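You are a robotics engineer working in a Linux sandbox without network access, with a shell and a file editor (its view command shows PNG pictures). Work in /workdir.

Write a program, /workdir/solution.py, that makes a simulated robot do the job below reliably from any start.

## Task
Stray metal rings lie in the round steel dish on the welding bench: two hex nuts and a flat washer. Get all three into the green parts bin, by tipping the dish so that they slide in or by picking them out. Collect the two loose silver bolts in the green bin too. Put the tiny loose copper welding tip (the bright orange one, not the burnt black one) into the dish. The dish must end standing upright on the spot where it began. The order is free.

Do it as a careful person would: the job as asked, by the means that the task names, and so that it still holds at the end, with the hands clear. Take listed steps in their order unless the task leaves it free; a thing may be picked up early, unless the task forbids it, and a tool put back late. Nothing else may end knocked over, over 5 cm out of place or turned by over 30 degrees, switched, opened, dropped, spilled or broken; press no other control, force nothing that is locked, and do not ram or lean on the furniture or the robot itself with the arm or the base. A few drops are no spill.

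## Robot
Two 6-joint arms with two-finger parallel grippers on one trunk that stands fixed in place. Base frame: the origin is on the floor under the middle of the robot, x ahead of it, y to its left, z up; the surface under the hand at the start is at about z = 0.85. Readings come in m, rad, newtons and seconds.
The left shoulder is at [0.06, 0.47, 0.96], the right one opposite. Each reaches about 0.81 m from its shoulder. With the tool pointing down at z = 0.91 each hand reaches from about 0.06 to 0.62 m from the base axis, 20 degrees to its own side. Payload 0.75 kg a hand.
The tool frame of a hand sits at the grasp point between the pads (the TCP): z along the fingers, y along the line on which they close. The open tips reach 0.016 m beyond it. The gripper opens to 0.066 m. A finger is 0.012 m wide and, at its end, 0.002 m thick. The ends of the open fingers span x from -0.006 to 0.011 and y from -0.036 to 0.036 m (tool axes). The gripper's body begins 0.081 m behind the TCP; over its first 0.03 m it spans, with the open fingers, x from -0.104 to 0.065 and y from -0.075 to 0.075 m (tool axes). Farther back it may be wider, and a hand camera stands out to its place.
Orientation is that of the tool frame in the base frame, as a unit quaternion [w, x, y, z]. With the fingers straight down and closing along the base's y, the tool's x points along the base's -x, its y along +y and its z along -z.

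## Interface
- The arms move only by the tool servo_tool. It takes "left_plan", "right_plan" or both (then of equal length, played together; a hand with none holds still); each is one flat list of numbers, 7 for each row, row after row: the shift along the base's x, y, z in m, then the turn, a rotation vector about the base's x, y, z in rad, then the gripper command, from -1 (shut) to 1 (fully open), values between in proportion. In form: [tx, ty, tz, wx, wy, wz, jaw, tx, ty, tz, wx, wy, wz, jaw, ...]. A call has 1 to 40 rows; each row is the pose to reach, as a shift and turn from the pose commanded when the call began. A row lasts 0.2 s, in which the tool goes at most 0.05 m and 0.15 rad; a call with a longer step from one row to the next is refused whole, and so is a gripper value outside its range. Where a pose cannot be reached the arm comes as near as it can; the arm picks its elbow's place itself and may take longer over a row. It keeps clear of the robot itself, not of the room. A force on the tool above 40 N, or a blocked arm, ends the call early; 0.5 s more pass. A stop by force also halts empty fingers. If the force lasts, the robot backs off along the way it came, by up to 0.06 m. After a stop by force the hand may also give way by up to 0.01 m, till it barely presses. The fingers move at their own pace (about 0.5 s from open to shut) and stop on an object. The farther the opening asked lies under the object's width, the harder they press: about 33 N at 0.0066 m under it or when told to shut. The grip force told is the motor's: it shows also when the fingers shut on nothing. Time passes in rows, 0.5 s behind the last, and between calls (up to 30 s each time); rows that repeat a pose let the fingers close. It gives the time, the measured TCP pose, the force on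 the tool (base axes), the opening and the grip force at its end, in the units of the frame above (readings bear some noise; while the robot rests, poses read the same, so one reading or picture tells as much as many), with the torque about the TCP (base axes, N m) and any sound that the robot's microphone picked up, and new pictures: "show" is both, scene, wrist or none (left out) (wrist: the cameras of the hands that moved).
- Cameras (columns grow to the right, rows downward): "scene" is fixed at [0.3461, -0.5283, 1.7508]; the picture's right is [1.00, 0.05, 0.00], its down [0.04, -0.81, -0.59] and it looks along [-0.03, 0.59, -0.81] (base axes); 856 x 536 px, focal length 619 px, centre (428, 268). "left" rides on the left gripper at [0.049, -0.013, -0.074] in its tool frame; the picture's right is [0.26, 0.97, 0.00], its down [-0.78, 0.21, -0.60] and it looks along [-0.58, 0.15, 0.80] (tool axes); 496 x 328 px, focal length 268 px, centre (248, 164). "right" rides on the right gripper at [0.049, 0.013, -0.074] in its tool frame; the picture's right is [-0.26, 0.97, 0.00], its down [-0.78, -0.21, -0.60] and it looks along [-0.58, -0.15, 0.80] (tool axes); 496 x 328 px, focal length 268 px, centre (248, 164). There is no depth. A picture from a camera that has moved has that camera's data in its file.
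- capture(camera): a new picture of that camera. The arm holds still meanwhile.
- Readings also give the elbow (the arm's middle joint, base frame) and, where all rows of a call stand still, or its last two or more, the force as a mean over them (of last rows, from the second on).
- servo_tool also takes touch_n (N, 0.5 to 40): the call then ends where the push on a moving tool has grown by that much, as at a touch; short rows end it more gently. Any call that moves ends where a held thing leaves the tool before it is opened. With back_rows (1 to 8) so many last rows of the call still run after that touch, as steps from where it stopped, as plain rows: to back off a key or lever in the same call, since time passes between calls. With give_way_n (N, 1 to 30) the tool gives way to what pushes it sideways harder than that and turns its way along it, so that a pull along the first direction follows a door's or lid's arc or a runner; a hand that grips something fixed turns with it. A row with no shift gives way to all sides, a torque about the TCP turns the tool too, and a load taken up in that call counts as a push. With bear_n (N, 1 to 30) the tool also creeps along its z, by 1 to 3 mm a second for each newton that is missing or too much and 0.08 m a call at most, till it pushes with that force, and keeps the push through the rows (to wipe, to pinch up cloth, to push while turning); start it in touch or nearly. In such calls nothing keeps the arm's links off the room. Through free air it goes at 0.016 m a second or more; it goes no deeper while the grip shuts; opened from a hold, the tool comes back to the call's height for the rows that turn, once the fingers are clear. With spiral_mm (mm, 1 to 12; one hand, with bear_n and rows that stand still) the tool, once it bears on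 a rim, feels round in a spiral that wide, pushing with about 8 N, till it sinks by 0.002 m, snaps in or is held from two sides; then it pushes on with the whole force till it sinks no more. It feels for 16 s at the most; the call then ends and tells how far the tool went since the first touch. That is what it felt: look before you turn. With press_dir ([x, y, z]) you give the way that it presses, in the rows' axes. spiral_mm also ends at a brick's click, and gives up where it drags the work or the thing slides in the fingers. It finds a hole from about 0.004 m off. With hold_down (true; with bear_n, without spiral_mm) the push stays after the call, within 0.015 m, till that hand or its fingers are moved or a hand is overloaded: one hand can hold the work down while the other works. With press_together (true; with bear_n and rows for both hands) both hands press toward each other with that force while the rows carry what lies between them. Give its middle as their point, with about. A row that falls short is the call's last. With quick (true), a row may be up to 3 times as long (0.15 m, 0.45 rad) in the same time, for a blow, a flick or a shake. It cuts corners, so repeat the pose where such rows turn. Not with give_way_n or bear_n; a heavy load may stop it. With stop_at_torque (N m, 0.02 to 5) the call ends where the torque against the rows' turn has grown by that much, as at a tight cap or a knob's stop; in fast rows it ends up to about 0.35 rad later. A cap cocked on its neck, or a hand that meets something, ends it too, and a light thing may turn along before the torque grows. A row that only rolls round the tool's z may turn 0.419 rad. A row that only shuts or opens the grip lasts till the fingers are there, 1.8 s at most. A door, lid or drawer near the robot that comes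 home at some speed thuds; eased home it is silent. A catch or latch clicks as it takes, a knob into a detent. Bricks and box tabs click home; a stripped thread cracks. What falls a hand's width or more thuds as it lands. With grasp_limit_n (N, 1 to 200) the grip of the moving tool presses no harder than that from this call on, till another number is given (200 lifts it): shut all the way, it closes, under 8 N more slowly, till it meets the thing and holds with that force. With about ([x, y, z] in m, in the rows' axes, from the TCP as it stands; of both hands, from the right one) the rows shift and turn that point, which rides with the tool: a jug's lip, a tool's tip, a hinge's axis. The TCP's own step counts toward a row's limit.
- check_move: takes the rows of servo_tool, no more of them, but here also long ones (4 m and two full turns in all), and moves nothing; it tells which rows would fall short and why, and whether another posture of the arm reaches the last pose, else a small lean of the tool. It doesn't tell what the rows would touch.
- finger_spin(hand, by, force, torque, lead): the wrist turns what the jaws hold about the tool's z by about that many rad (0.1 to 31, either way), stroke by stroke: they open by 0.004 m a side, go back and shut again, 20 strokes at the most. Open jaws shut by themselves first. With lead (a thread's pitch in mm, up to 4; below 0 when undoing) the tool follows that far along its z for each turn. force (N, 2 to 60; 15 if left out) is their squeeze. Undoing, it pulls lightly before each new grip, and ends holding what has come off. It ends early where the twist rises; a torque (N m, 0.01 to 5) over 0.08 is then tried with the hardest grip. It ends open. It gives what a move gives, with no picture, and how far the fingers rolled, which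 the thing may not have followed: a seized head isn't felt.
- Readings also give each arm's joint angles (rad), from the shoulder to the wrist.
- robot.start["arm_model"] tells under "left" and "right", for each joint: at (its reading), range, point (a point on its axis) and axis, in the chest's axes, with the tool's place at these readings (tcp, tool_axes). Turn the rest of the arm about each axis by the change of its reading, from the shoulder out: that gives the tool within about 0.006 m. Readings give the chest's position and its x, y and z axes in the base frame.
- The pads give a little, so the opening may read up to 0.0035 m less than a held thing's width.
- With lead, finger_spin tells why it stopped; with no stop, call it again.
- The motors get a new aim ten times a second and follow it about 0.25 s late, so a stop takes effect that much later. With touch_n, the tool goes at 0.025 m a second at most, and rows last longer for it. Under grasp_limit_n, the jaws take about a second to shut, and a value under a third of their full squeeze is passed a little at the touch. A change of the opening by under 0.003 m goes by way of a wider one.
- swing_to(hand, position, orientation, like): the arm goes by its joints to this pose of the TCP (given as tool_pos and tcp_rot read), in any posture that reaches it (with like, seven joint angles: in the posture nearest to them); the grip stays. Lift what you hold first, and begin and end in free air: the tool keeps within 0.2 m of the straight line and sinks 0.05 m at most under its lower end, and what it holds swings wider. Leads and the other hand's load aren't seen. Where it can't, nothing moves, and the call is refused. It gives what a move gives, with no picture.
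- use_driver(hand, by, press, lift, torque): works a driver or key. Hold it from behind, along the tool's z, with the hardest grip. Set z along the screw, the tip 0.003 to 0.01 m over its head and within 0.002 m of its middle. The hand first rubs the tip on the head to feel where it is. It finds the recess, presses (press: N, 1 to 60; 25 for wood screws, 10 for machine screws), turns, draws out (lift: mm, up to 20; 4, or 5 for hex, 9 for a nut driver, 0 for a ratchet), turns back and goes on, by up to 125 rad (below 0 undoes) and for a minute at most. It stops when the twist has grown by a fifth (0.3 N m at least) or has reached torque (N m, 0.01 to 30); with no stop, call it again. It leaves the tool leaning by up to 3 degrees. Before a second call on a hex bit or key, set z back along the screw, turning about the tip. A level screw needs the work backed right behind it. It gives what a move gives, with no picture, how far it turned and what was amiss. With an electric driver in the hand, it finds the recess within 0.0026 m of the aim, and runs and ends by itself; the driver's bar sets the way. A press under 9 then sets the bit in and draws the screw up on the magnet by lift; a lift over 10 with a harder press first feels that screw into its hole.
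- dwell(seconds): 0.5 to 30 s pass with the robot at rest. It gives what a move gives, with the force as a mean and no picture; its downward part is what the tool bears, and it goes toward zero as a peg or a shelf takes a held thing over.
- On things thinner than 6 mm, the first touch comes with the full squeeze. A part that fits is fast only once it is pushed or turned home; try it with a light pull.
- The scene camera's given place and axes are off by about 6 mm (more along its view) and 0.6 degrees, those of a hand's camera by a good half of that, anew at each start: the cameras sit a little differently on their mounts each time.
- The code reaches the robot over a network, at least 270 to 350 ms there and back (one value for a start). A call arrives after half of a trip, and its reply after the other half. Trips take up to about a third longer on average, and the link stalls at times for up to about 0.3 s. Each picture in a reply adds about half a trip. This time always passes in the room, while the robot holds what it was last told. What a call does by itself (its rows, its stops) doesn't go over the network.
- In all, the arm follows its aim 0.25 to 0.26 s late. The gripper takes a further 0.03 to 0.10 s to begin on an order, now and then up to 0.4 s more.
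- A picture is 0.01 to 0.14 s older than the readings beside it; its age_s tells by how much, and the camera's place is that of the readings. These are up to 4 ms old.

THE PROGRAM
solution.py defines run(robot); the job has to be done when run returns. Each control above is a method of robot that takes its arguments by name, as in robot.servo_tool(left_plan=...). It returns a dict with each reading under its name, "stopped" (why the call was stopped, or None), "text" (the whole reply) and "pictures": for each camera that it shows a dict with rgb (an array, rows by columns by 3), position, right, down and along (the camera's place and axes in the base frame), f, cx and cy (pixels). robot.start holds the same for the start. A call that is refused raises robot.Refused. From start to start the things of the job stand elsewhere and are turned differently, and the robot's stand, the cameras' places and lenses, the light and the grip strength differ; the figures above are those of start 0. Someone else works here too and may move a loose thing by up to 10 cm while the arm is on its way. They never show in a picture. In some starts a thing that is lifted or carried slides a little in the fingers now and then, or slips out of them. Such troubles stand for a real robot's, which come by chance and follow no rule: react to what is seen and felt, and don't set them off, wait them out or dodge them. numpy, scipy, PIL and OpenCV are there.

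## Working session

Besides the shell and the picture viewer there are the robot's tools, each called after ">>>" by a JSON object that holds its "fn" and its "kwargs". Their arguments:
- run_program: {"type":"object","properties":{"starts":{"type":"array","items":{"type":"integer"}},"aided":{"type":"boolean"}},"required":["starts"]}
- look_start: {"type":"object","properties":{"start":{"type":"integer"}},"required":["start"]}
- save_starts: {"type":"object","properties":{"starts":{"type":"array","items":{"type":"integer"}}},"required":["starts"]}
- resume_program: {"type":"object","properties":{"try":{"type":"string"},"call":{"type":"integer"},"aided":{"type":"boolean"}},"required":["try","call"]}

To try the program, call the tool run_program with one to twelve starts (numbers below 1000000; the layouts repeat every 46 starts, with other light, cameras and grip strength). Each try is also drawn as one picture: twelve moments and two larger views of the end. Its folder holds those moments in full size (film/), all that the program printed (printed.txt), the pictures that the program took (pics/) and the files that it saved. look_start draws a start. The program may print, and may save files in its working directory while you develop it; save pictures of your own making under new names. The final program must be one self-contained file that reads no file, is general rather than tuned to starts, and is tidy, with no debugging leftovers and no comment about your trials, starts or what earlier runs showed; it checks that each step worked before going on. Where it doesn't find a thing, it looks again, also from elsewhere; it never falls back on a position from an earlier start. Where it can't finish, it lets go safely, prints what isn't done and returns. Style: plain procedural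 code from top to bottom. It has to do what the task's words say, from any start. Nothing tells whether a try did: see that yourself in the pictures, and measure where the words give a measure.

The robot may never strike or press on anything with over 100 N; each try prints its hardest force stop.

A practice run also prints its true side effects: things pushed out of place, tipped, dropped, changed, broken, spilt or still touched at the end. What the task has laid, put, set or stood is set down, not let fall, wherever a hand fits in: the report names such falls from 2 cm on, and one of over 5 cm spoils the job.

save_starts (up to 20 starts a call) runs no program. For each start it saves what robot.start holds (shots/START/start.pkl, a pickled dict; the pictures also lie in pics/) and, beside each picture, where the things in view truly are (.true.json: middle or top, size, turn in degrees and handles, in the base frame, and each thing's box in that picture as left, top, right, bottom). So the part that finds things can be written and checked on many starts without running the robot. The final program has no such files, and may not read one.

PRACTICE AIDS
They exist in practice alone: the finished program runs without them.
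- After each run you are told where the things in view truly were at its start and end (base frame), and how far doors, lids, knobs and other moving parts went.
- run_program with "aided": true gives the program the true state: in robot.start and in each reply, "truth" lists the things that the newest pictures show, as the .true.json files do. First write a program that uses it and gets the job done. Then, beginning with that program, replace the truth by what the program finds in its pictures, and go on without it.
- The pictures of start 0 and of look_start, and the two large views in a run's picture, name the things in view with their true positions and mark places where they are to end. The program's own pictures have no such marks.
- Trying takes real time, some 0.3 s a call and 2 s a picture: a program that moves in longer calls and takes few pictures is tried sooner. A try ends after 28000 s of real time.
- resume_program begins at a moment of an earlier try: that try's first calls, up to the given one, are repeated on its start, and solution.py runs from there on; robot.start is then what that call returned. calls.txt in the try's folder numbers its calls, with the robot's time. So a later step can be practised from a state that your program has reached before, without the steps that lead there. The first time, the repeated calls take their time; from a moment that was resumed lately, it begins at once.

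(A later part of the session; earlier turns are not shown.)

View /workdir/tmp/v.png

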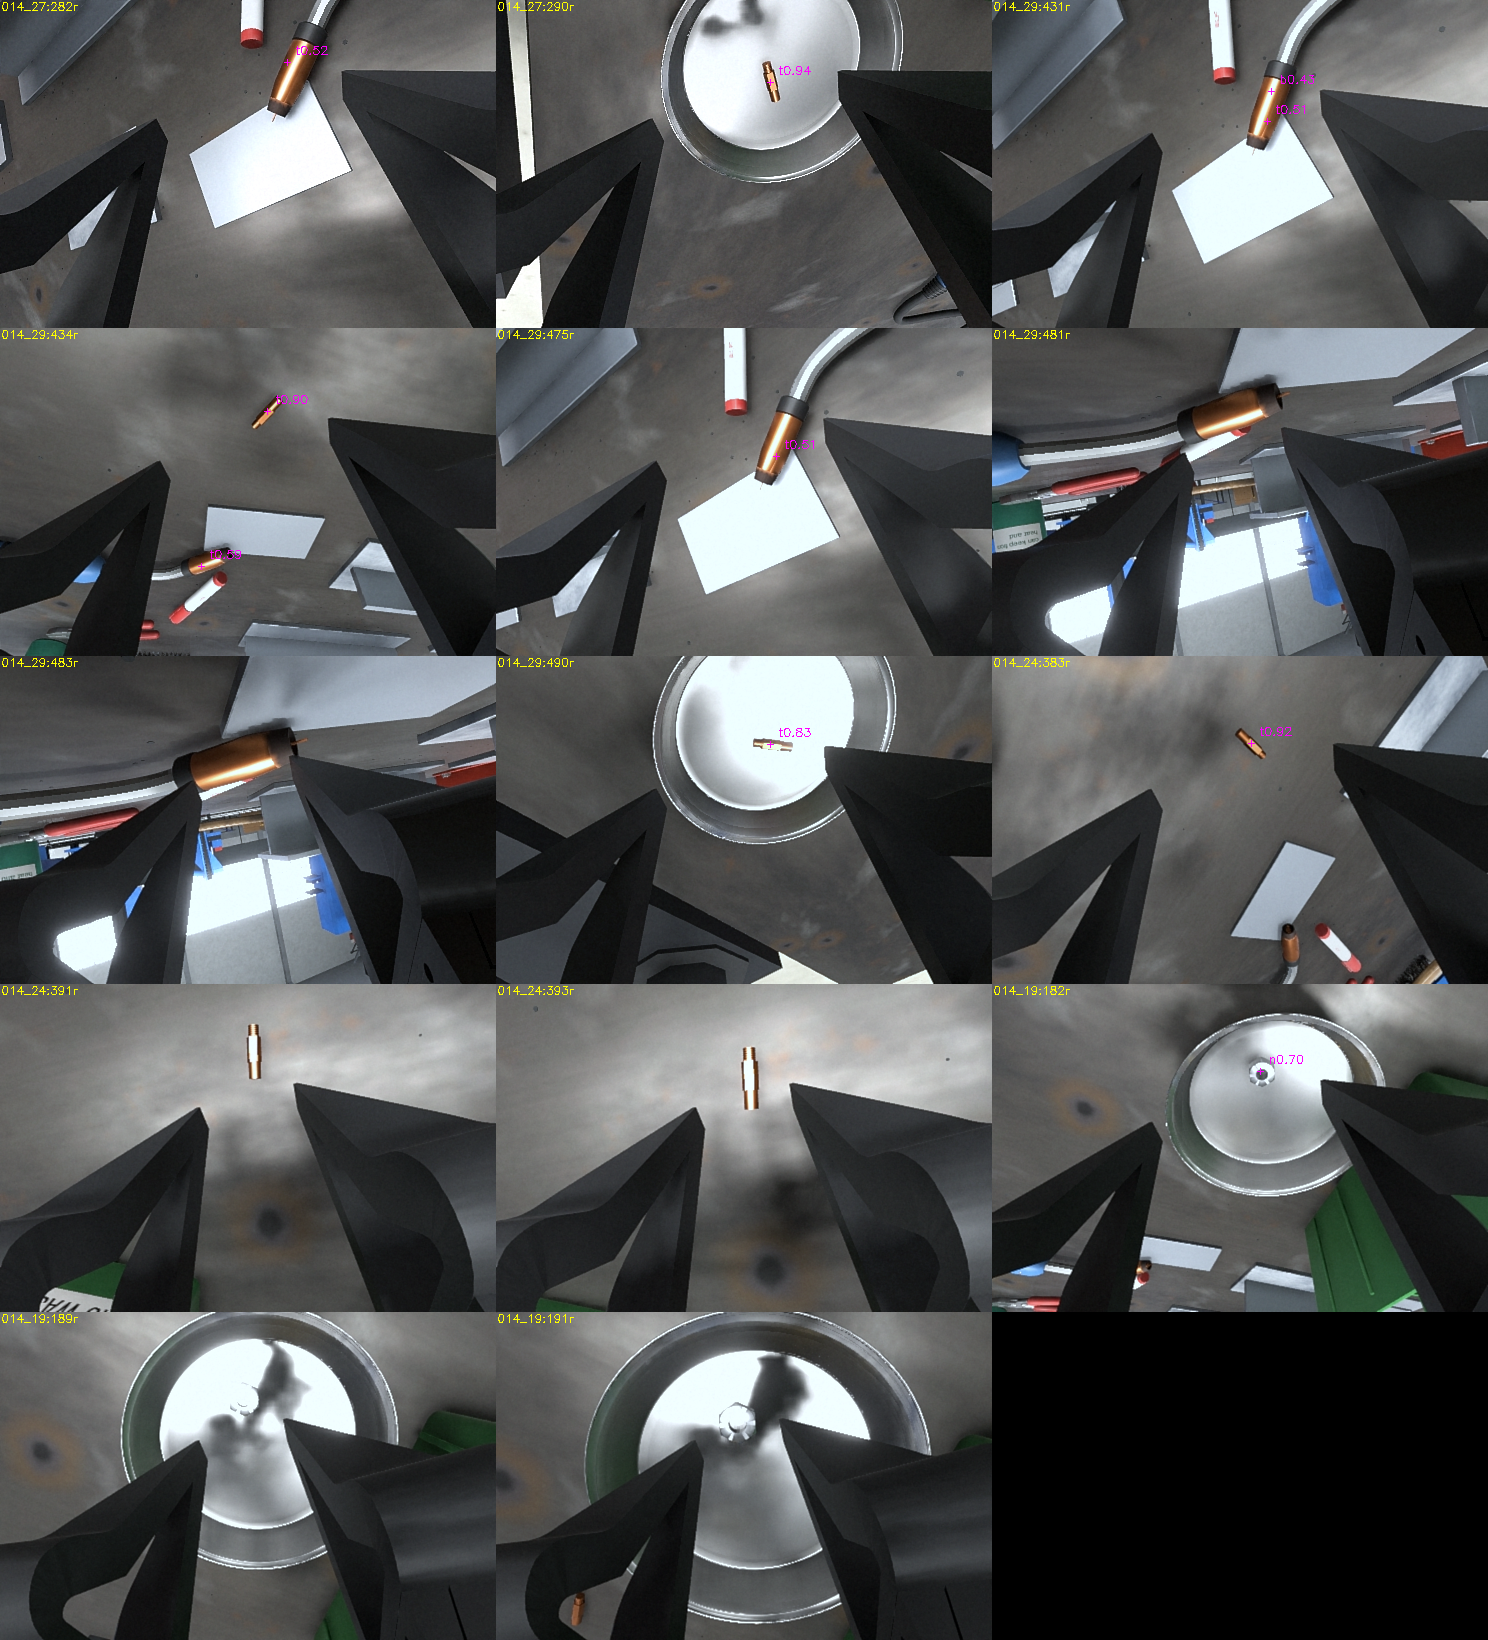

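```bash
cd /workdir; cat src/p1.py src/p2.py
```

```text
"""Pick the rings and bolts into the green bin, then put the copper tip into the steel dish.

Each arm first calibrates its joints and its camera against the bin and its own fingertips.
Every thing is then found, measured from close up, pinched on the surface and set down low.
Lengths are in metres, angles in radians, and poses are true poses in the base frame.
"""
from contextlib import suppress
from itertools import product
from types import SimpleNamespace as Record

import cv2
import numpy as np
from scipy import ndimage
from scipy.optimize import least_squares, lsq_linear
from scipy.spatial.transform import Rotation

BENCH = 0.85
AREA = np.array([[0.16, -0.68], [0.80, 0.68]])  # corners of the bench area within reach
FREE = np.array([[0.0, -0.75], [0.82, 0.58]])  # corners of the area that is taken to be free of tall things
SWEEP = np.array(list(product((0.35, 0.6), (0.0, 0.25, 0.5, -0.25, -0.5))))  # spots that cover the bench
MAP_CORNER, MAP_SIZE = np.array([0.0, -0.8]), np.array([900, 1500])
UP = np.array([0.0, 0.0, 1.0])
DOWN = np.diag([-1.0, 1.0, -1.0])  # tool axes with the fingers straight down

# The bin, with x toward its low front: half sizes at the top and the foot, and heights.
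BIN_TOP, BIN_FOOT, BIN_NOTCH, BIN_LIP = (0.118, 0.075), (0.115, 0.072), 0.063, 0.106
BIN_HEIGHT, BIN_FRONT, BIN_FLOOR = 0.123, 0.0665, 0.004
# The dish: radius and height of its rim and of its floor.
DISH_RIM, DISH_FLOOR = (0.072, 0.042), (0.060, 0.014)
FLOORS = {"bench": 0.0, "bin": BIN_FLOOR, "dish": DISH_FLOOR[1]}

# The loose things: sizes, how many there are, where they belong, and the score from which a match is believed.
KINDS = {
    "washer": Record(long=0.024, wide=0.024, high=0.003, count=1, goal="bin", sure=0.45),
    "nut": Record(long=0.018, wide=0.018, high=0.008, count=2, goal="bin", sure=0.45),
    "bolt": Record(long=0.058, wide=0.010, high=0.014, count=2, goal="bin", sure=0.55),
    "tip": Record(long=0.028, wide=0.007, high=0.007, count=1, goal="dish", sure=0.5),
}
LIKELY = 0.7  # the share of that score which is enough where the thing is already expected
# Ways to take them, best first: the opening, whether by the two ends, and how far askew the fingers may close.
PINCHES = {
    "washer": [(0.038, False, np.inf), (0.032, False, np.inf)],
    "nut": [(0.033, False, np.inf), (0.027, False, np.inf)],
    "bolt": [(0.038, False, 0.8), (0.024, False, 0.6), (0.066, True, 0.15)],
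    "tip": [(0.034, False, 0.8), (0.02, False, 0.6), (0.038, True, 0.8)],
}
BOLT_HEAD = 0.019
RING_EDGES = {"washer": (0.0062, 0.0118), "nut": (0.0043, 0.0084)}  # radii of the hole and the outline
NEAR, FAR = 0.2, 0.33  # distances for a close look and for an overview

OPEN, RELEASE_PLAY, STAND_OFF = 0.066, 0.012, 0.06
FINGERTIPS = np.array([0.003, 0.0, 0.016])  # between the fingers' ends, in the tool frame
HAND_BOXES = [  # opposite corners in the tool frame
    [(-0.032, -0.075, -0.099), (0.032, 0.075, -0.076)],  # crossbar
    [(0.036, -0.024, -0.092), (0.065, 0.024, -0.069)],  # camera
    [(-0.108, -0.024, -0.143), (-0.085, 0.024, -0.100)],  # housing, outer part
    [(-0.085, -0.024, -0.143), (-0.055, 0.024, -0.108)],  # housing, inner part
    [(-0.055, -0.024, -0.140), (0.055, 0.024, -0.113)],  # brackets
    [(-0.032, -0.032, -0.220), (0.032, 0.032, -0.099)],  # motor and wrist
]
SIGHT = np.array([-0.35, 0.0, 0.937])  # the line of sight of a hand camera that its fingers leave free
PARK = np.array([0.17, 0.0, 0.1])  # where an idle hand waits, from its shoulder
FAULT, RELAY_COST = 5.0, 0.25  # planning costs of an impossible pose and of changing hands
JOINT_RANGE = np.array([[-2.0, -1.0, 0.5, -1.9, 0.3, -2.9], [2.0, 1.17, 2.75, 1.9, 2.1, 2.9]])
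# How far each joint's command must lead it, going down and going up; the shoulder's grows with the reach.
FRICTION_LEAD = np.array([[-3, -3, -14, -3, -4, -3], [3, 8, 1, 2, 3, 3]]) / 1000
SHOULDER_LEAD = (-0.083, -0.027)


class Setback(Exception):
    """A step did not work out."""


# ---------------------------------------------------------------- geometry

def turn(axis, angle):
    """The rotation about that axis, for one angle or for many."""
    skew = np.cross(np.eye(3), np.eye(3)["xyz".index(axis)])
    return np.eye(3) + np.multiply.outer(np.sin(angle), skew) + np.multiply.outer(1 - np.cos(angle), skew @ skew)


def rotation(vector):
    return Rotation.from_rotvec(vector).as_matrix()


def length(vector):
    return np.linalg.norm(vector, axis=-1)


def corners(low, high):
    return np.array(list(product(*zip(low, high))))


def direction(heading):
    return np.stack([np.cos(heading), np.sin(heading)], axis=-1)


def changed(record, **fields):
    return Record(**{**vars(record), **fields})


# ---------------------------------------------------------------- arm model

def make_arm(start, name):
    model = start["arm_model"][name]
    points = np.array(model["point"])
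    upper = points[3] - points[1]
    arm = Record(name=name, side=1 if name == "left" else -1,
                 shoulder=points[1] + start["chest position"], upper=length(upper),
                 fore=length(points[5] - points[3]), hand=length(model["tcp"] - points[5]),
                 crook=np.arccos(upper[2] / length(upper)) * np.sign(upper[0]) - model["at"][1],
                 offset=np.zeros(6), rising=np.zeros(6, int),
                 gap=OPEN, load=None, parked=False, mount=None, tried=[])
    arm.aim = read_joints(start, arm)
    return arm


def read_joints(reply, arm):
    mirror = np.array([-arm.side, 1, 1, -arm.side, 1, -arm.side])
    return np.delete(reply[arm.name + "_joint angles"], 2) * mirror


def elbow_place(arm, joints):
    return arm.shoulder + arm.upper * turn("z", joints[..., 0]) @ turn("y", joints[..., 1] + arm.crook) @ UP


def forward(arm, joints):
    """TCP position and tool axes for one set of joint angles or for many."""
    waist, shoulder, elbow, twist, bend, roll = joints.T
    fore = turn("z", waist) @ turn("y", shoulder + elbow)
    axes = fore @ turn("z", twist) @ turn("y", bend) @ turn("z", roll)
    return elbow_place(arm, joints) + (arm.fore * fore + arm.hand * axes) @ UP, axes


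def inverse(arm, position, axes):
    """Elbow-up joint angles for one pose or for many; a pose out of reach is pulled in."""
    wrist = position - arm.hand * axes[..., 2] - arm.shoulder
    span = np.minimum(length(wrist), arm.upper + arm.fore - 0.02)
    waist = np.arctan2(wrist[..., 1], wrist[..., 0])
    slope = np.arccos(wrist[..., 2] / length(wrist))
    above, below = (np.arccos(np.clip((a * a + span * span - b * b) / (2 * a * span), -1, 1))
                    for a, b in ((arm.upper, arm.fore), (arm.fore, arm.upper)))
    rest = np.swapaxes(turn("z", waist) @ turn("y", slope + below), -1, -2) @ axes
    return np.stack([waist, slope - above - arm.crook, above + below + arm.crook,
                     np.arctan2(rest[..., 1, 2], rest[..., 0, 2]),
                     np.arccos(np.clip(rest[..., 2, 2], -1, 1)),
                     np.arctan2(rest[..., 2, 1], -rest[..., 2, 0])], axis=-1)


def true_joints(job, arm):
    return read_joints(job.reply, arm) + arm.offset


def tool_pose(job, arm):
    return forward(arm, true_joints(job, arm))


def finger_gap(job, arm):
    return job.reply[arm.name + "_finger_gap"]


def finger_hulls(gap):
    """The corners of both fingers in the tool frame."""
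    end = corners((-0.003, 0, 0.016), (0.009, 0.003, 0.016))
    root = corners((-0.027, 0, -0.053), (0.027, 0.027, -0.053))
    finger = np.vstack([end[::2], root[::2]]) + [0, gap / 2, 0]
    return [finger, finger * [1, -1, 1]]


# ---------------------------------------------------------------- cameras

def given_camera(picture):
    axes = Rotation.from_matrix(np.c_[picture["right"], picture["down"], picture["along"]])
    return Record(origin=np.array(picture["position"], float), axes=axes.as_matrix(),
                  f=picture["f"], centre=np.array([picture["cx"], picture["cy"]]) - 0.5,
                  rgb=np.array(picture["rgb"], np.float32))


def white_balance(picture):
    """Gains that make the picture's dull parts, mostly the bench, a neutral grey."""
    colours = np.asarray(picture["rgb"], np.float32).reshape(-1, 3) + 1
    low, high = colours.min(axis=1), colours.max(axis=1)
    dull = colours[(low > 30) & (high < 200) & (low > 0.68 * high)]
    return np.median(dull[:, 1:2] / dull, axis=0)


def nudged(view, error):
    return changed(view, origin=view.origin + error[:3], axes=rotation(error[3:]) @ view.axes)


def project(view, points):
    local = (points - view.origin) @ view.axes
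    return view.centre + view.f * local[..., :2] / np.maximum(local[..., 2:], 1e-3)


def back_project(view, pixel, height):
    ray = view.axes @ np.r_[(pixel - view.centre) / view.f, 1]
    return view.origin + ray * (BENCH + height - view.origin[2]) / min(ray[2], -1e-3)


def sample(image, pixels):
    return ndimage.map_coordinates(image, [pixels[..., 1], pixels[..., 0]], order=1,
                                   mode="nearest", output=np.float32)


def silhouette(view, hulls):
    mask = np.zeros(view.rgb.shape[:2], np.uint8)
    for hull in hulls:
        pixels = np.round(np.clip(project(view, hull), -4000, 4000) * 16).astype(np.int32)
        cv2.fillConvexPoly(mask, cv2.convexHull(pixels), 1, shift=4)
    return mask


def grown(mask, pixels):
    disc = cv2.getStructuringElement(cv2.MORPH_ELLIPSE, (2 * pixels + 1, 2 * pixels + 1))
    return cv2.dilate(mask.astype(np.uint8), disc)


def signed_distance(mask):
    inside = mask.astype(np.uint8)
    return np.where(inside, 0.5 - cv2.distanceTransform(inside, cv2.DIST_L2, 5),
                    cv2.distanceTransform(1 - inside, cv2.DIST_L2, 5) - 0.5)


def arm_hulls(arm, joints):
    """Convex pieces that enclose the whole arm."""
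    position, axes = forward(arm, joints)
    elbow, wrist = elbow_place(arm, joints), position - arm.hand * axes[:, 2]
    girth = corners([-0.04] * 3, [0.04] * 3)
    hand = finger_hulls(arm.gap) + [corners(*box) for box in HAND_BOXES]
    return ([np.vstack([elbow + girth, end + girth]) for end in (arm.shoulder, wrist)]
            + [hull @ axes.T + position for hull in hand])


def located(view, error):
    """The view with its camera placed by these joint offsets, or by this scene camera error."""
    if view.arm is None:
        camera = nudged(view.given, error)
        return changed(view, origin=camera.origin, axes=camera.axes)
    position, axes = forward(view.arm, view.joints + error)
    return changed(view, origin=position + axes @ view.arm.mount.origin,
                   axes=axes @ view.arm.mount.axes)


def current_view(job, arm):
    """The newest picture of that hand (None: the scene), with the part that the robot hides."""
    name = arm.name if arm else "scene"
    given = given_camera(job.reply["pictures"][name])
    given.rgb *= job.gains[name]
    if arm is None:
        view = located(changed(given, given=given, arm=None), job.scene_error)
        hulls = [hull for each in job.arms for hull in arm_hulls(each, true_joints(job, each))]
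        view.hidden = grown(silhouette(view, hulls), 6)
    else:
        view = located(changed(given, arm=arm, joints=read_joints(job.reply, arm)), arm.offset)
        view.hidden = grown(silhouette(arm.mount, finger_hulls(finger_gap(job, arm))), 2)
    view.hidden[:3] = view.hidden[-3:] = view.hidden[:, :3] = view.hidden[:, -3:] = 1
    return view


def finger_outline(gap):
    """Points on the fingers' edges as a hand camera sees them, and the edges' directions."""
    points, directions = [], []
    for side in (-1, 1):
        half = side * gap / 2
        for start, step, sense in (
                ((0.0083, half + side * 0.0025, 0.016), (0.0059, side * 0.0116, -0.028), -side),
                ((0.0083, half, 0.016), (-0.0096, 0, 0), side),
                ((-0.0013, half, 0.016), (-0.0099, side * 0.0027, -0.028), side)):
            points.append(start + np.outer(np.linspace(0.12, 0.88, 11), step))
            directions.append(np.outer(np.full(11, sense), step))
    return np.vstack(points), np.vstack(directions)


def fit_mount(arm, replies):
    """Where the camera sits on the tool, from the open fingers in the pictures of these replies."""
    cameras = [given_camera(reply["pictures"][arm.name]) for reply in replies]
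    poses = [forward(arm, read_joints(reply, arm)) for reply in replies]
    origins = [(camera.origin - position) @ axes for camera, (position, axes) in zip(cameras, poses)]
    mount = changed(cameras[0], origin=np.mean(origins, axis=0), axes=poses[0][1].T @ cameras[0].axes)
    bright = cv2.GaussianBlur(np.mean([c.rgb.max(axis=2) for c in cameras], axis=0), (0, 0), 0.8)
    points, directions = finger_outline(replies[0][arm.name + "_finger_gap"])
    outward = (project(mount, points + 0.01 * directions) - project(mount, points))[:, ::-1] * [-1, 1]
    outward /= length(outward)[:, None]

    shifts = np.array(list(product(np.arange(-0.012, 0.0121, 0.001), repeat=3)))
    pixels, shade = project(mount, points - shifts[:, None]), np.log(bright + 10)
    contrast = sample(shade, pixels + 2 * outward) - sample(shade, pixels - 2 * outward)
    best = np.clip(contrast, -0.3, 0.5).mean(axis=1).argmax()

    steps = np.arange(-3, 3.01, 0.1)
    line = pixels[best] + steps[:, None, None] * outward
    rise = sample(bright, line + outward) - sample(bright, line - outward)
    edges = pixels[best] + steps[ndimage.gaussian_filter1d(rise, 5, axis=0).argmax(axis=0), None] * outward

    def misfit(error):
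        miss = ((project(nudged(mount, error), points) - edges) * outward).sum(axis=1)
        return np.r_[miss / 0.5, error[:3] / 0.003, error[3:] / 0.006]

    return nudged(mount, least_squares(misfit, np.r_[shifts[best], 0, 0, 0], x_scale=0.003,
                                       loss="soft_l1").x)


# ---------------------------------------------------------------- the bin

def green_mask(view):
    red, green, blue = cv2.split(cv2.GaussianBlur(view.rgb, (0, 0), 0.7))
    excess = (green - np.maximum(red, blue)) / (np.minimum(green, 100) + 12)
    return ndimage.binary_fill_holes(ndimage.binary_opening(excess > 0.16))


def from_bin(pose, points):
    return np.asarray(points) @ turn("z", pose[2]).T + [pose[0], pose[1], BENCH]


def bin_distance(job, spots):
    """How far these spots lie outside the bin's walls; inside it is negative."""
    local = (spots - job.bin[:2]) @ turn("z", job.bin[2])[:2, :2]
    return (np.abs(local) - BIN_TOP).max(axis=-1)


def bin_corner(end, side, height):
    half = np.add(BIN_FOOT, np.subtract(BIN_TOP, BIN_FOOT) * height / BIN_HEIGHT)
    return np.array([end * half[0], side * half[1], height])


def bin_walls():
    """The bin's walls and bottom as quadrangles in its own frame."""
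    walls = [[bin_corner(*a, 0), bin_corner(*b, 0), bin_corner(*b, top), bin_corner(*a, top)]
             for a, b, top in (((1, 1), (-1, 1), BIN_HEIGHT), ((-1, 1), (-1, -1), BIN_HEIGHT),
                               ((-1, -1), (1, -1), BIN_HEIGHT), ((1, -1), (1, 1), BIN_FRONT))]
    walls.append([wall[0] for wall in walls])
    for side in (-1, 1):
        low, high = bin_corner(1, side, BIN_FRONT), bin_corner(1, side, BIN_HEIGHT)
        walls.append([low, high] + [[x, side * BIN_NOTCH, z] for x, _, z in (high, low)])
    return np.array(walls)


def bin_outline(view, pose):
    """Those points on the bin's edges (in its own frame) that show as its outline in the view."""
    walls = bin_walls()
    points = np.vstack([np.linspace(a, b, int(length(b - a) / 0.005))[1:-1]
                        for wall in walls for a, b in zip(wall, np.roll(wall, 1, axis=0))])
    points = np.unique(points.round(5), axis=0)
    pixels = project(view, from_bin(pose, points))
    depth = sample(signed_distance(silhouette(view, from_bin(pose, walls))), pixels)
    return points[(np.abs(depth) < 1.3) & (sample(view.hidden, pixels) == 0)]


def green_distance(view):
    """Pixels to the outline of the green area, which is carried on behind what hides it."""
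    nearest = ndimage.distance_transform_edt(view.hidden, return_distances=False, return_indices=True)
    green = ndimage.binary_fill_holes(green_mask(view)[nearest[0], nearest[1]])
    return cv2.GaussianBlur(signed_distance(green), (0, 0), 1)


def softened(miss, scale):
    return miss / np.sqrt(1 + np.abs(miss) / scale) / (2 * scale)


def bin_overlap(view, pose, green):
    model, seen = silhouette(view, from_bin(pose, bin_walls())), view.hidden == 0
    either = (green | model) & grown(model, 12) & seen
    return (green & model & seen).sum() / (either.sum() + 50)


def refine_bin(view, pose):
    distance = green_distance(view)
    for scale in (8, 3, 1):
        points, before = bin_outline(view, pose), pose

        def misfit(trial):
            miss = sample(distance, project(view, from_bin(trial, points)))
            return np.r_[softened(miss, scale), (trial - before) / [0.02, 0.02, 0.2]]

        pose = solve(misfit, pose)
    return pose


def solve(misfit, start):
    """Least squares, with difference steps large enough for values read from pictures."""
    fit = least_squares(lambda x: misfit(start + x - 1), np.ones(len(start)), diff_step=1e-4,
                        x_scale=0.01, max_nfev=15, ftol=1e-4)
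    return start + fit.x - 1


def in_area(point):
    return bool(np.all((AREA[0] < point[:2]) & (point[:2] < AREA[1])))


def find_bin(view):
    """The bin's x, y and heading, or None."""
    green = green_mask(view)
    _, _, stats, middles = cv2.connectedComponentsWithStats(grown(green, 3))
    patches = [(area, back_project(view, middle, BIN_HEIGHT / 2))
               for area, middle in zip(stats[1:, cv2.CC_STAT_AREA], middles[1:])]
    patches = [patch for patch in patches if patch[0] > 800 and in_area(patch[1])]
    if not patches:
        return None
    x, y, _ = max(patches, key=lambda patch: patch[0])[1]
    poses = [refine_bin(view, np.array([x, y, heading])) for heading in np.arange(8) * np.pi / 4]
    overlaps = [bin_overlap(view, pose, green) for pose in poses]
    return poses[np.argmax(overlaps)] if max(overlaps) > 0.75 else None


def fit_calibration(job, views, pose):
    """Fit the bin's pose, the scene camera's error and all joint offsets to the bin's outlines."""
    spread = np.r_[[0.006] * 3, [0.01] * 3, [0.02, 0.008, 0.008, 0.05, 0.025, 0.04] * 2]
    distances = [green_distance(view) for view in views]
    slots = [{None: 3, "left": 9, "right": 15}[view.arm and view.arm.name] for view in views]
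    values = np.r_[pose, np.zeros(18)]

    def placed(trial):
        return [located(view, trial[slot:slot + 6]) for view, slot in zip(views, slots)]

    for scale in (16, 8, 4, 2, 1, 1):
        outlines = [bin_outline(view, values[:3]) for view in placed(values)]

        def misses(trial):
            return np.concatenate([sample(distance, project(view, from_bin(trial[:3], points)))
                                   for view, distance, points in zip(placed(trial), distances, outlines)])

        values = solve(lambda trial: np.r_[softened(misses(trial), scale), trial[3:] / spread], values)
    return np.minimum(np.abs(misses(values)), 6).mean(), values
```

```bash
cd /workdir; cat src/p3.py
```

```text
# ---------------------------------------------------------------- the dish and the loose things

def circle_match(view, area, step, circles, faint):
    """For each spot of a grid over the area, how well edges follow each (radius, height) circle."""
    spots = np.dstack(np.meshgrid(*(np.arange(low, high, step) for low, high in area.T)))
    matches = []
    for radius, height in circles:
        pixels = project(view, np.dstack([spots, np.full(spots.shape[:2], BENCH + height)])).astype(np.float32)
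        grey = cv2.remap(view.rgb, pixels, None, cv2.INTER_CUBIC, borderMode=cv2.BORDER_REPLICATE).mean(axis=2)
        dy, dx = np.gradient(cv2.GaussianBlur(grey, (0, 0), 1) - 0.9 * cv2.GaussianBlur(grey, (0, 0), 3))
        energy = dx * dx + dy * dy
        weight = (sample(view.hidden, pixels) == 0) / (energy / 2 + cv2.GaussianBlur(energy, (0, 0), 3) / 2 + faint ** 2)
        reach = int(radius / step) + 4
        y, x = np.mgrid[-reach:reach + 1, -reach:reach + 1]
        band = np.exp(-(np.hypot(x, y) - radius / step) ** 2 / 2)
        band, angle = band / band.sum(), 2 * np.arctan2(y, x)
        matches.append(cv2.filter2D((dx * dx - dy * dy) * weight, -1, band * np.cos(angle), borderType=0)
                       + cv2.filter2D(2 * dx * dy * weight, -1, band * np.sin(angle), borderType=0))
    return spots, np.array(matches)


def peaks(image, size, least):
    """Rows and columns of the local maxima above that value, highest first."""
    found = np.argwhere((image == ndimage.maximum_filter(image, size)) & (image > least))
    return [tuple(cell) for cell in found[np.argsort(-image[tuple(found.T)])]]


def find_dish(view):
    """The middle of the dish, or None."""
    spots, matches = circle_match(view, AREA, 0.0015, [DISH_RIM, DISH_FLOOR], 2)
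    best = peaks(0.65 * matches[0] + 0.35 * matches[1], 20, 0.38)
    return spots[best[0]] if best else None


def find_bench_edge(views):
    """The x of the bench's near edge: the farthest long line that runs across in front of the robot."""
    x, y = np.meshgrid(np.arange(0.1, 0.4, 0.002), np.arange(-0.5, 0.5, 0.01))
    steps, shown = [], []
    for view in views:
        pixels = project(view, np.dstack([x, y, np.full(x.shape, BENCH)]))
        steps += list(ndimage.morphological_gradient(np.log(sample(view.rgb.mean(axis=2), pixels) + 10), (1, 5)) > 0.3)
        shown += list(sample(grown(view.hidden | green_mask(view), 5), pixels) == 0)
    shares = np.sum(steps, axis=0, where=shown) / (np.sum(shown, axis=0) + 10)
    return x[0, shares >= 0.6 * shares.max()].max()


def place_of(job, at):
    if bin_distance(job, at) < 0:
        return "bin"
    return "dish" if length(at - job.dish) < DISH_RIM[0] else "bench"


def middle_of(thing):
    return np.r_[thing.at, BENCH + FLOORS[thing.place] + KINDS[thing.kind].high / 2]


def in_sight(view, walls, point):
    """Whether the view shows this point well: near, not too aslant, and not behind anything."""
    ray = view.origin - point
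    way = point + np.outer(np.linspace(0.004, min(BIN_HEIGHT, ray[2]), 40), ray / ray[2])
    return (length(ray) / view.f < (0.0017 if view.arm else 0.003) and ray[2] > 0.25 * length(ray)
            and sample(view.hidden, project(view, point[None]))[0] == 0 and dipping(walls, way[None])[0, 0] < 0)


def match_rings(view, place, middle, reach):
    area, found = middle + np.array([[-1], [1]]) * (reach + 0.015), []
    for kind, radii in RING_EDGES.items():
        top = FLOORS[place] + KINDS[kind].high
        spots, matches = circle_match(view, area, 0.0005, [(radius, top) for radius in radii], 0.7 if place == "dish" else 2)
        scores = (matches.mean(axis=0) + matches.min(axis=0)) / 2
        found += [Record(kind=kind, at=spots[cell], heading=0.0, place=place, score=scores[cell])
                  for cell in peaks(scores, 25, LIKELY * KINDS[kind].sure)]
    return found


def rod_pattern(kind):
    """For each side and end of a bolt or tip, pairs of points on it and off it, along and across."""
    end, side = KINDS[kind].long / 2, KINDS[kind].wide / 2
    neck = -end + (0.012 if kind == "bolt" else 0.002)
    parts = []
    for way in (-1, 1):
        parts.append([[(x, way * 0.4 * side), (x, way * (side + off))]
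                      for x, off in zip(np.linspace(neck, end - 0.003, 12), [0.003, 0.007, 0.003] * 4)])
        parts.append([[(way * (end - off / 2), fan * 0.0015), (way * (end + off), fan * 0.7 * off)]
                      for off in (0.004, 0.006, 0.008, 0.011) for fan in (-1, 0, 1)])
    if kind == "bolt":
        parts.append([[(on - end, y), (neck + on, y)] for on in (0.002, 0.003, 0.004)
                      for y in (-0.0075, -0.006, 0.006, 0.0075)])
    return np.array(parts)


def match_rod(view, image, kind, place, middle):
    """The bolt or tip near that spot which stands out best in the image; a line without an end scores low."""
    pattern, height = rod_pattern(kind), BENCH + FLOORS[place] + KINDS[kind].high / 2 + 0.001

    def shades(trials):
        at = np.c_[trials[:, :2], np.full(len(trials), height)]
        along = turn("z", trials[:, 2])[..., 0]
        across = np.cross(along, at - view.origin)
        axes = np.stack([along, across / length(across)[:, None]], axis=1)
        return np.moveaxis(sample(image, project(view, at[:, None, None, None] + pattern @ axes[:, None, None])), -1, 0)

    def contrast(on, off):
        return np.nan_to_num(np.tanh(on - off), nan=0.15)

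    def cost(trials):
        return -np.average(contrast(*shades(trials)).mean(axis=2), axis=1, weights=[2, 1, 2, 1, 1][:len(pattern)])

    reach = KINDS[kind].long / 2
    best, least = search(cost, np.r_[middle - reach, -4], np.r_[middle + reach, 4])
    both = np.array([best, best + [0, 0, np.pi]])
    best = both[cost(both).argmin()]
    on, off = shades(best[None])[:, 0, :4]
    weakest_part = np.quantile(contrast(on, off), 0.25, axis=1).min()
    clearest_end = contrast(np.median(np.nan_to_num(on)), off[1::2]).min(axis=1).max()
    score = (min(weakest_part, clearest_end) - least) / 2
    return Record(kind=kind, at=best[:2], heading=best[2], place=place, score=score)


def find_things(job, view, walls):
    """The rings, bolts and tips that the view shows on the bench, in the dish and in the bin."""
    scale = view.f / length(back_project(view, view.centre * [1, 0.7], 0) - view.origin) / 1000  # pixels per mm
    red, green, blue = cv2.split(cv2.GaussianBlur(view.rgb, (0, 0), 0.5))
    white = np.min([red, green, blue], axis=0) + 20
    silver = np.where(green_mask(view), 15 - 6 * np.clip((2 * green - red - blue) / white, 0, 0.45),
                      3 * np.log(white) - 4 * np.clip((red - blue) / white, -0.1, 0.1))
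    found = match_rings(view, "dish", job.dish, DISH_FLOOR[0])
    for kind, image in (("bolt", silver), ("tip", (red - blue) / 45)):
        image = cv2.GaussianBlur(ndimage.grey_closing(image, int(4 * scale) + 1), (0, 0), 0.7 * scale)
        shrink = min(0.5 / scale, 1)
        small = cv2.GaussianBlur(cv2.resize(image, None, fx=shrink, fy=shrink, interpolation=cv2.INTER_AREA), (0, 0), 1)
        spots = peaks(cv2.GaussianBlur(ndimage.white_tophat(small, 15), (0, 0), 1.5), 15, 0.35)
        image[view.hidden > 0] = np.nan
        for cell, (place, floor) in product(spots, FLOORS.items()):
            seed = back_project(view, (np.array(cell[::-1]) + 0.5) / shrink - 0.5, floor + 0.005)
            if in_area(seed) and place_of(job, seed[:2]) == place and in_sight(view, walls, seed):
                if kind == "tip" or place != "dish":
                    found.append(match_rod(view, image, kind, place, seed[:2]))
                if kind == "bolt" and place != "dish":
                    found += match_rings(view, place, seed[:2], 0.012)
    things = []
    for thing in sorted(found, key=lambda thing: -thing.score):
        if (thing.score > LIKELY * KINDS[thing.kind].sure and place_of(job, thing.at) == thing.place
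                and in_sight(view, walls, middle_of(thing)) and all(apart(thing, other) > 0.01 for other in things)):
            things.append(thing)
    return things


def apart(thing, other):
    """The least distance from the thing's middle to the other's middle line."""
    return length(np.linspace(*spine(other), 9) - thing.at).min()
```

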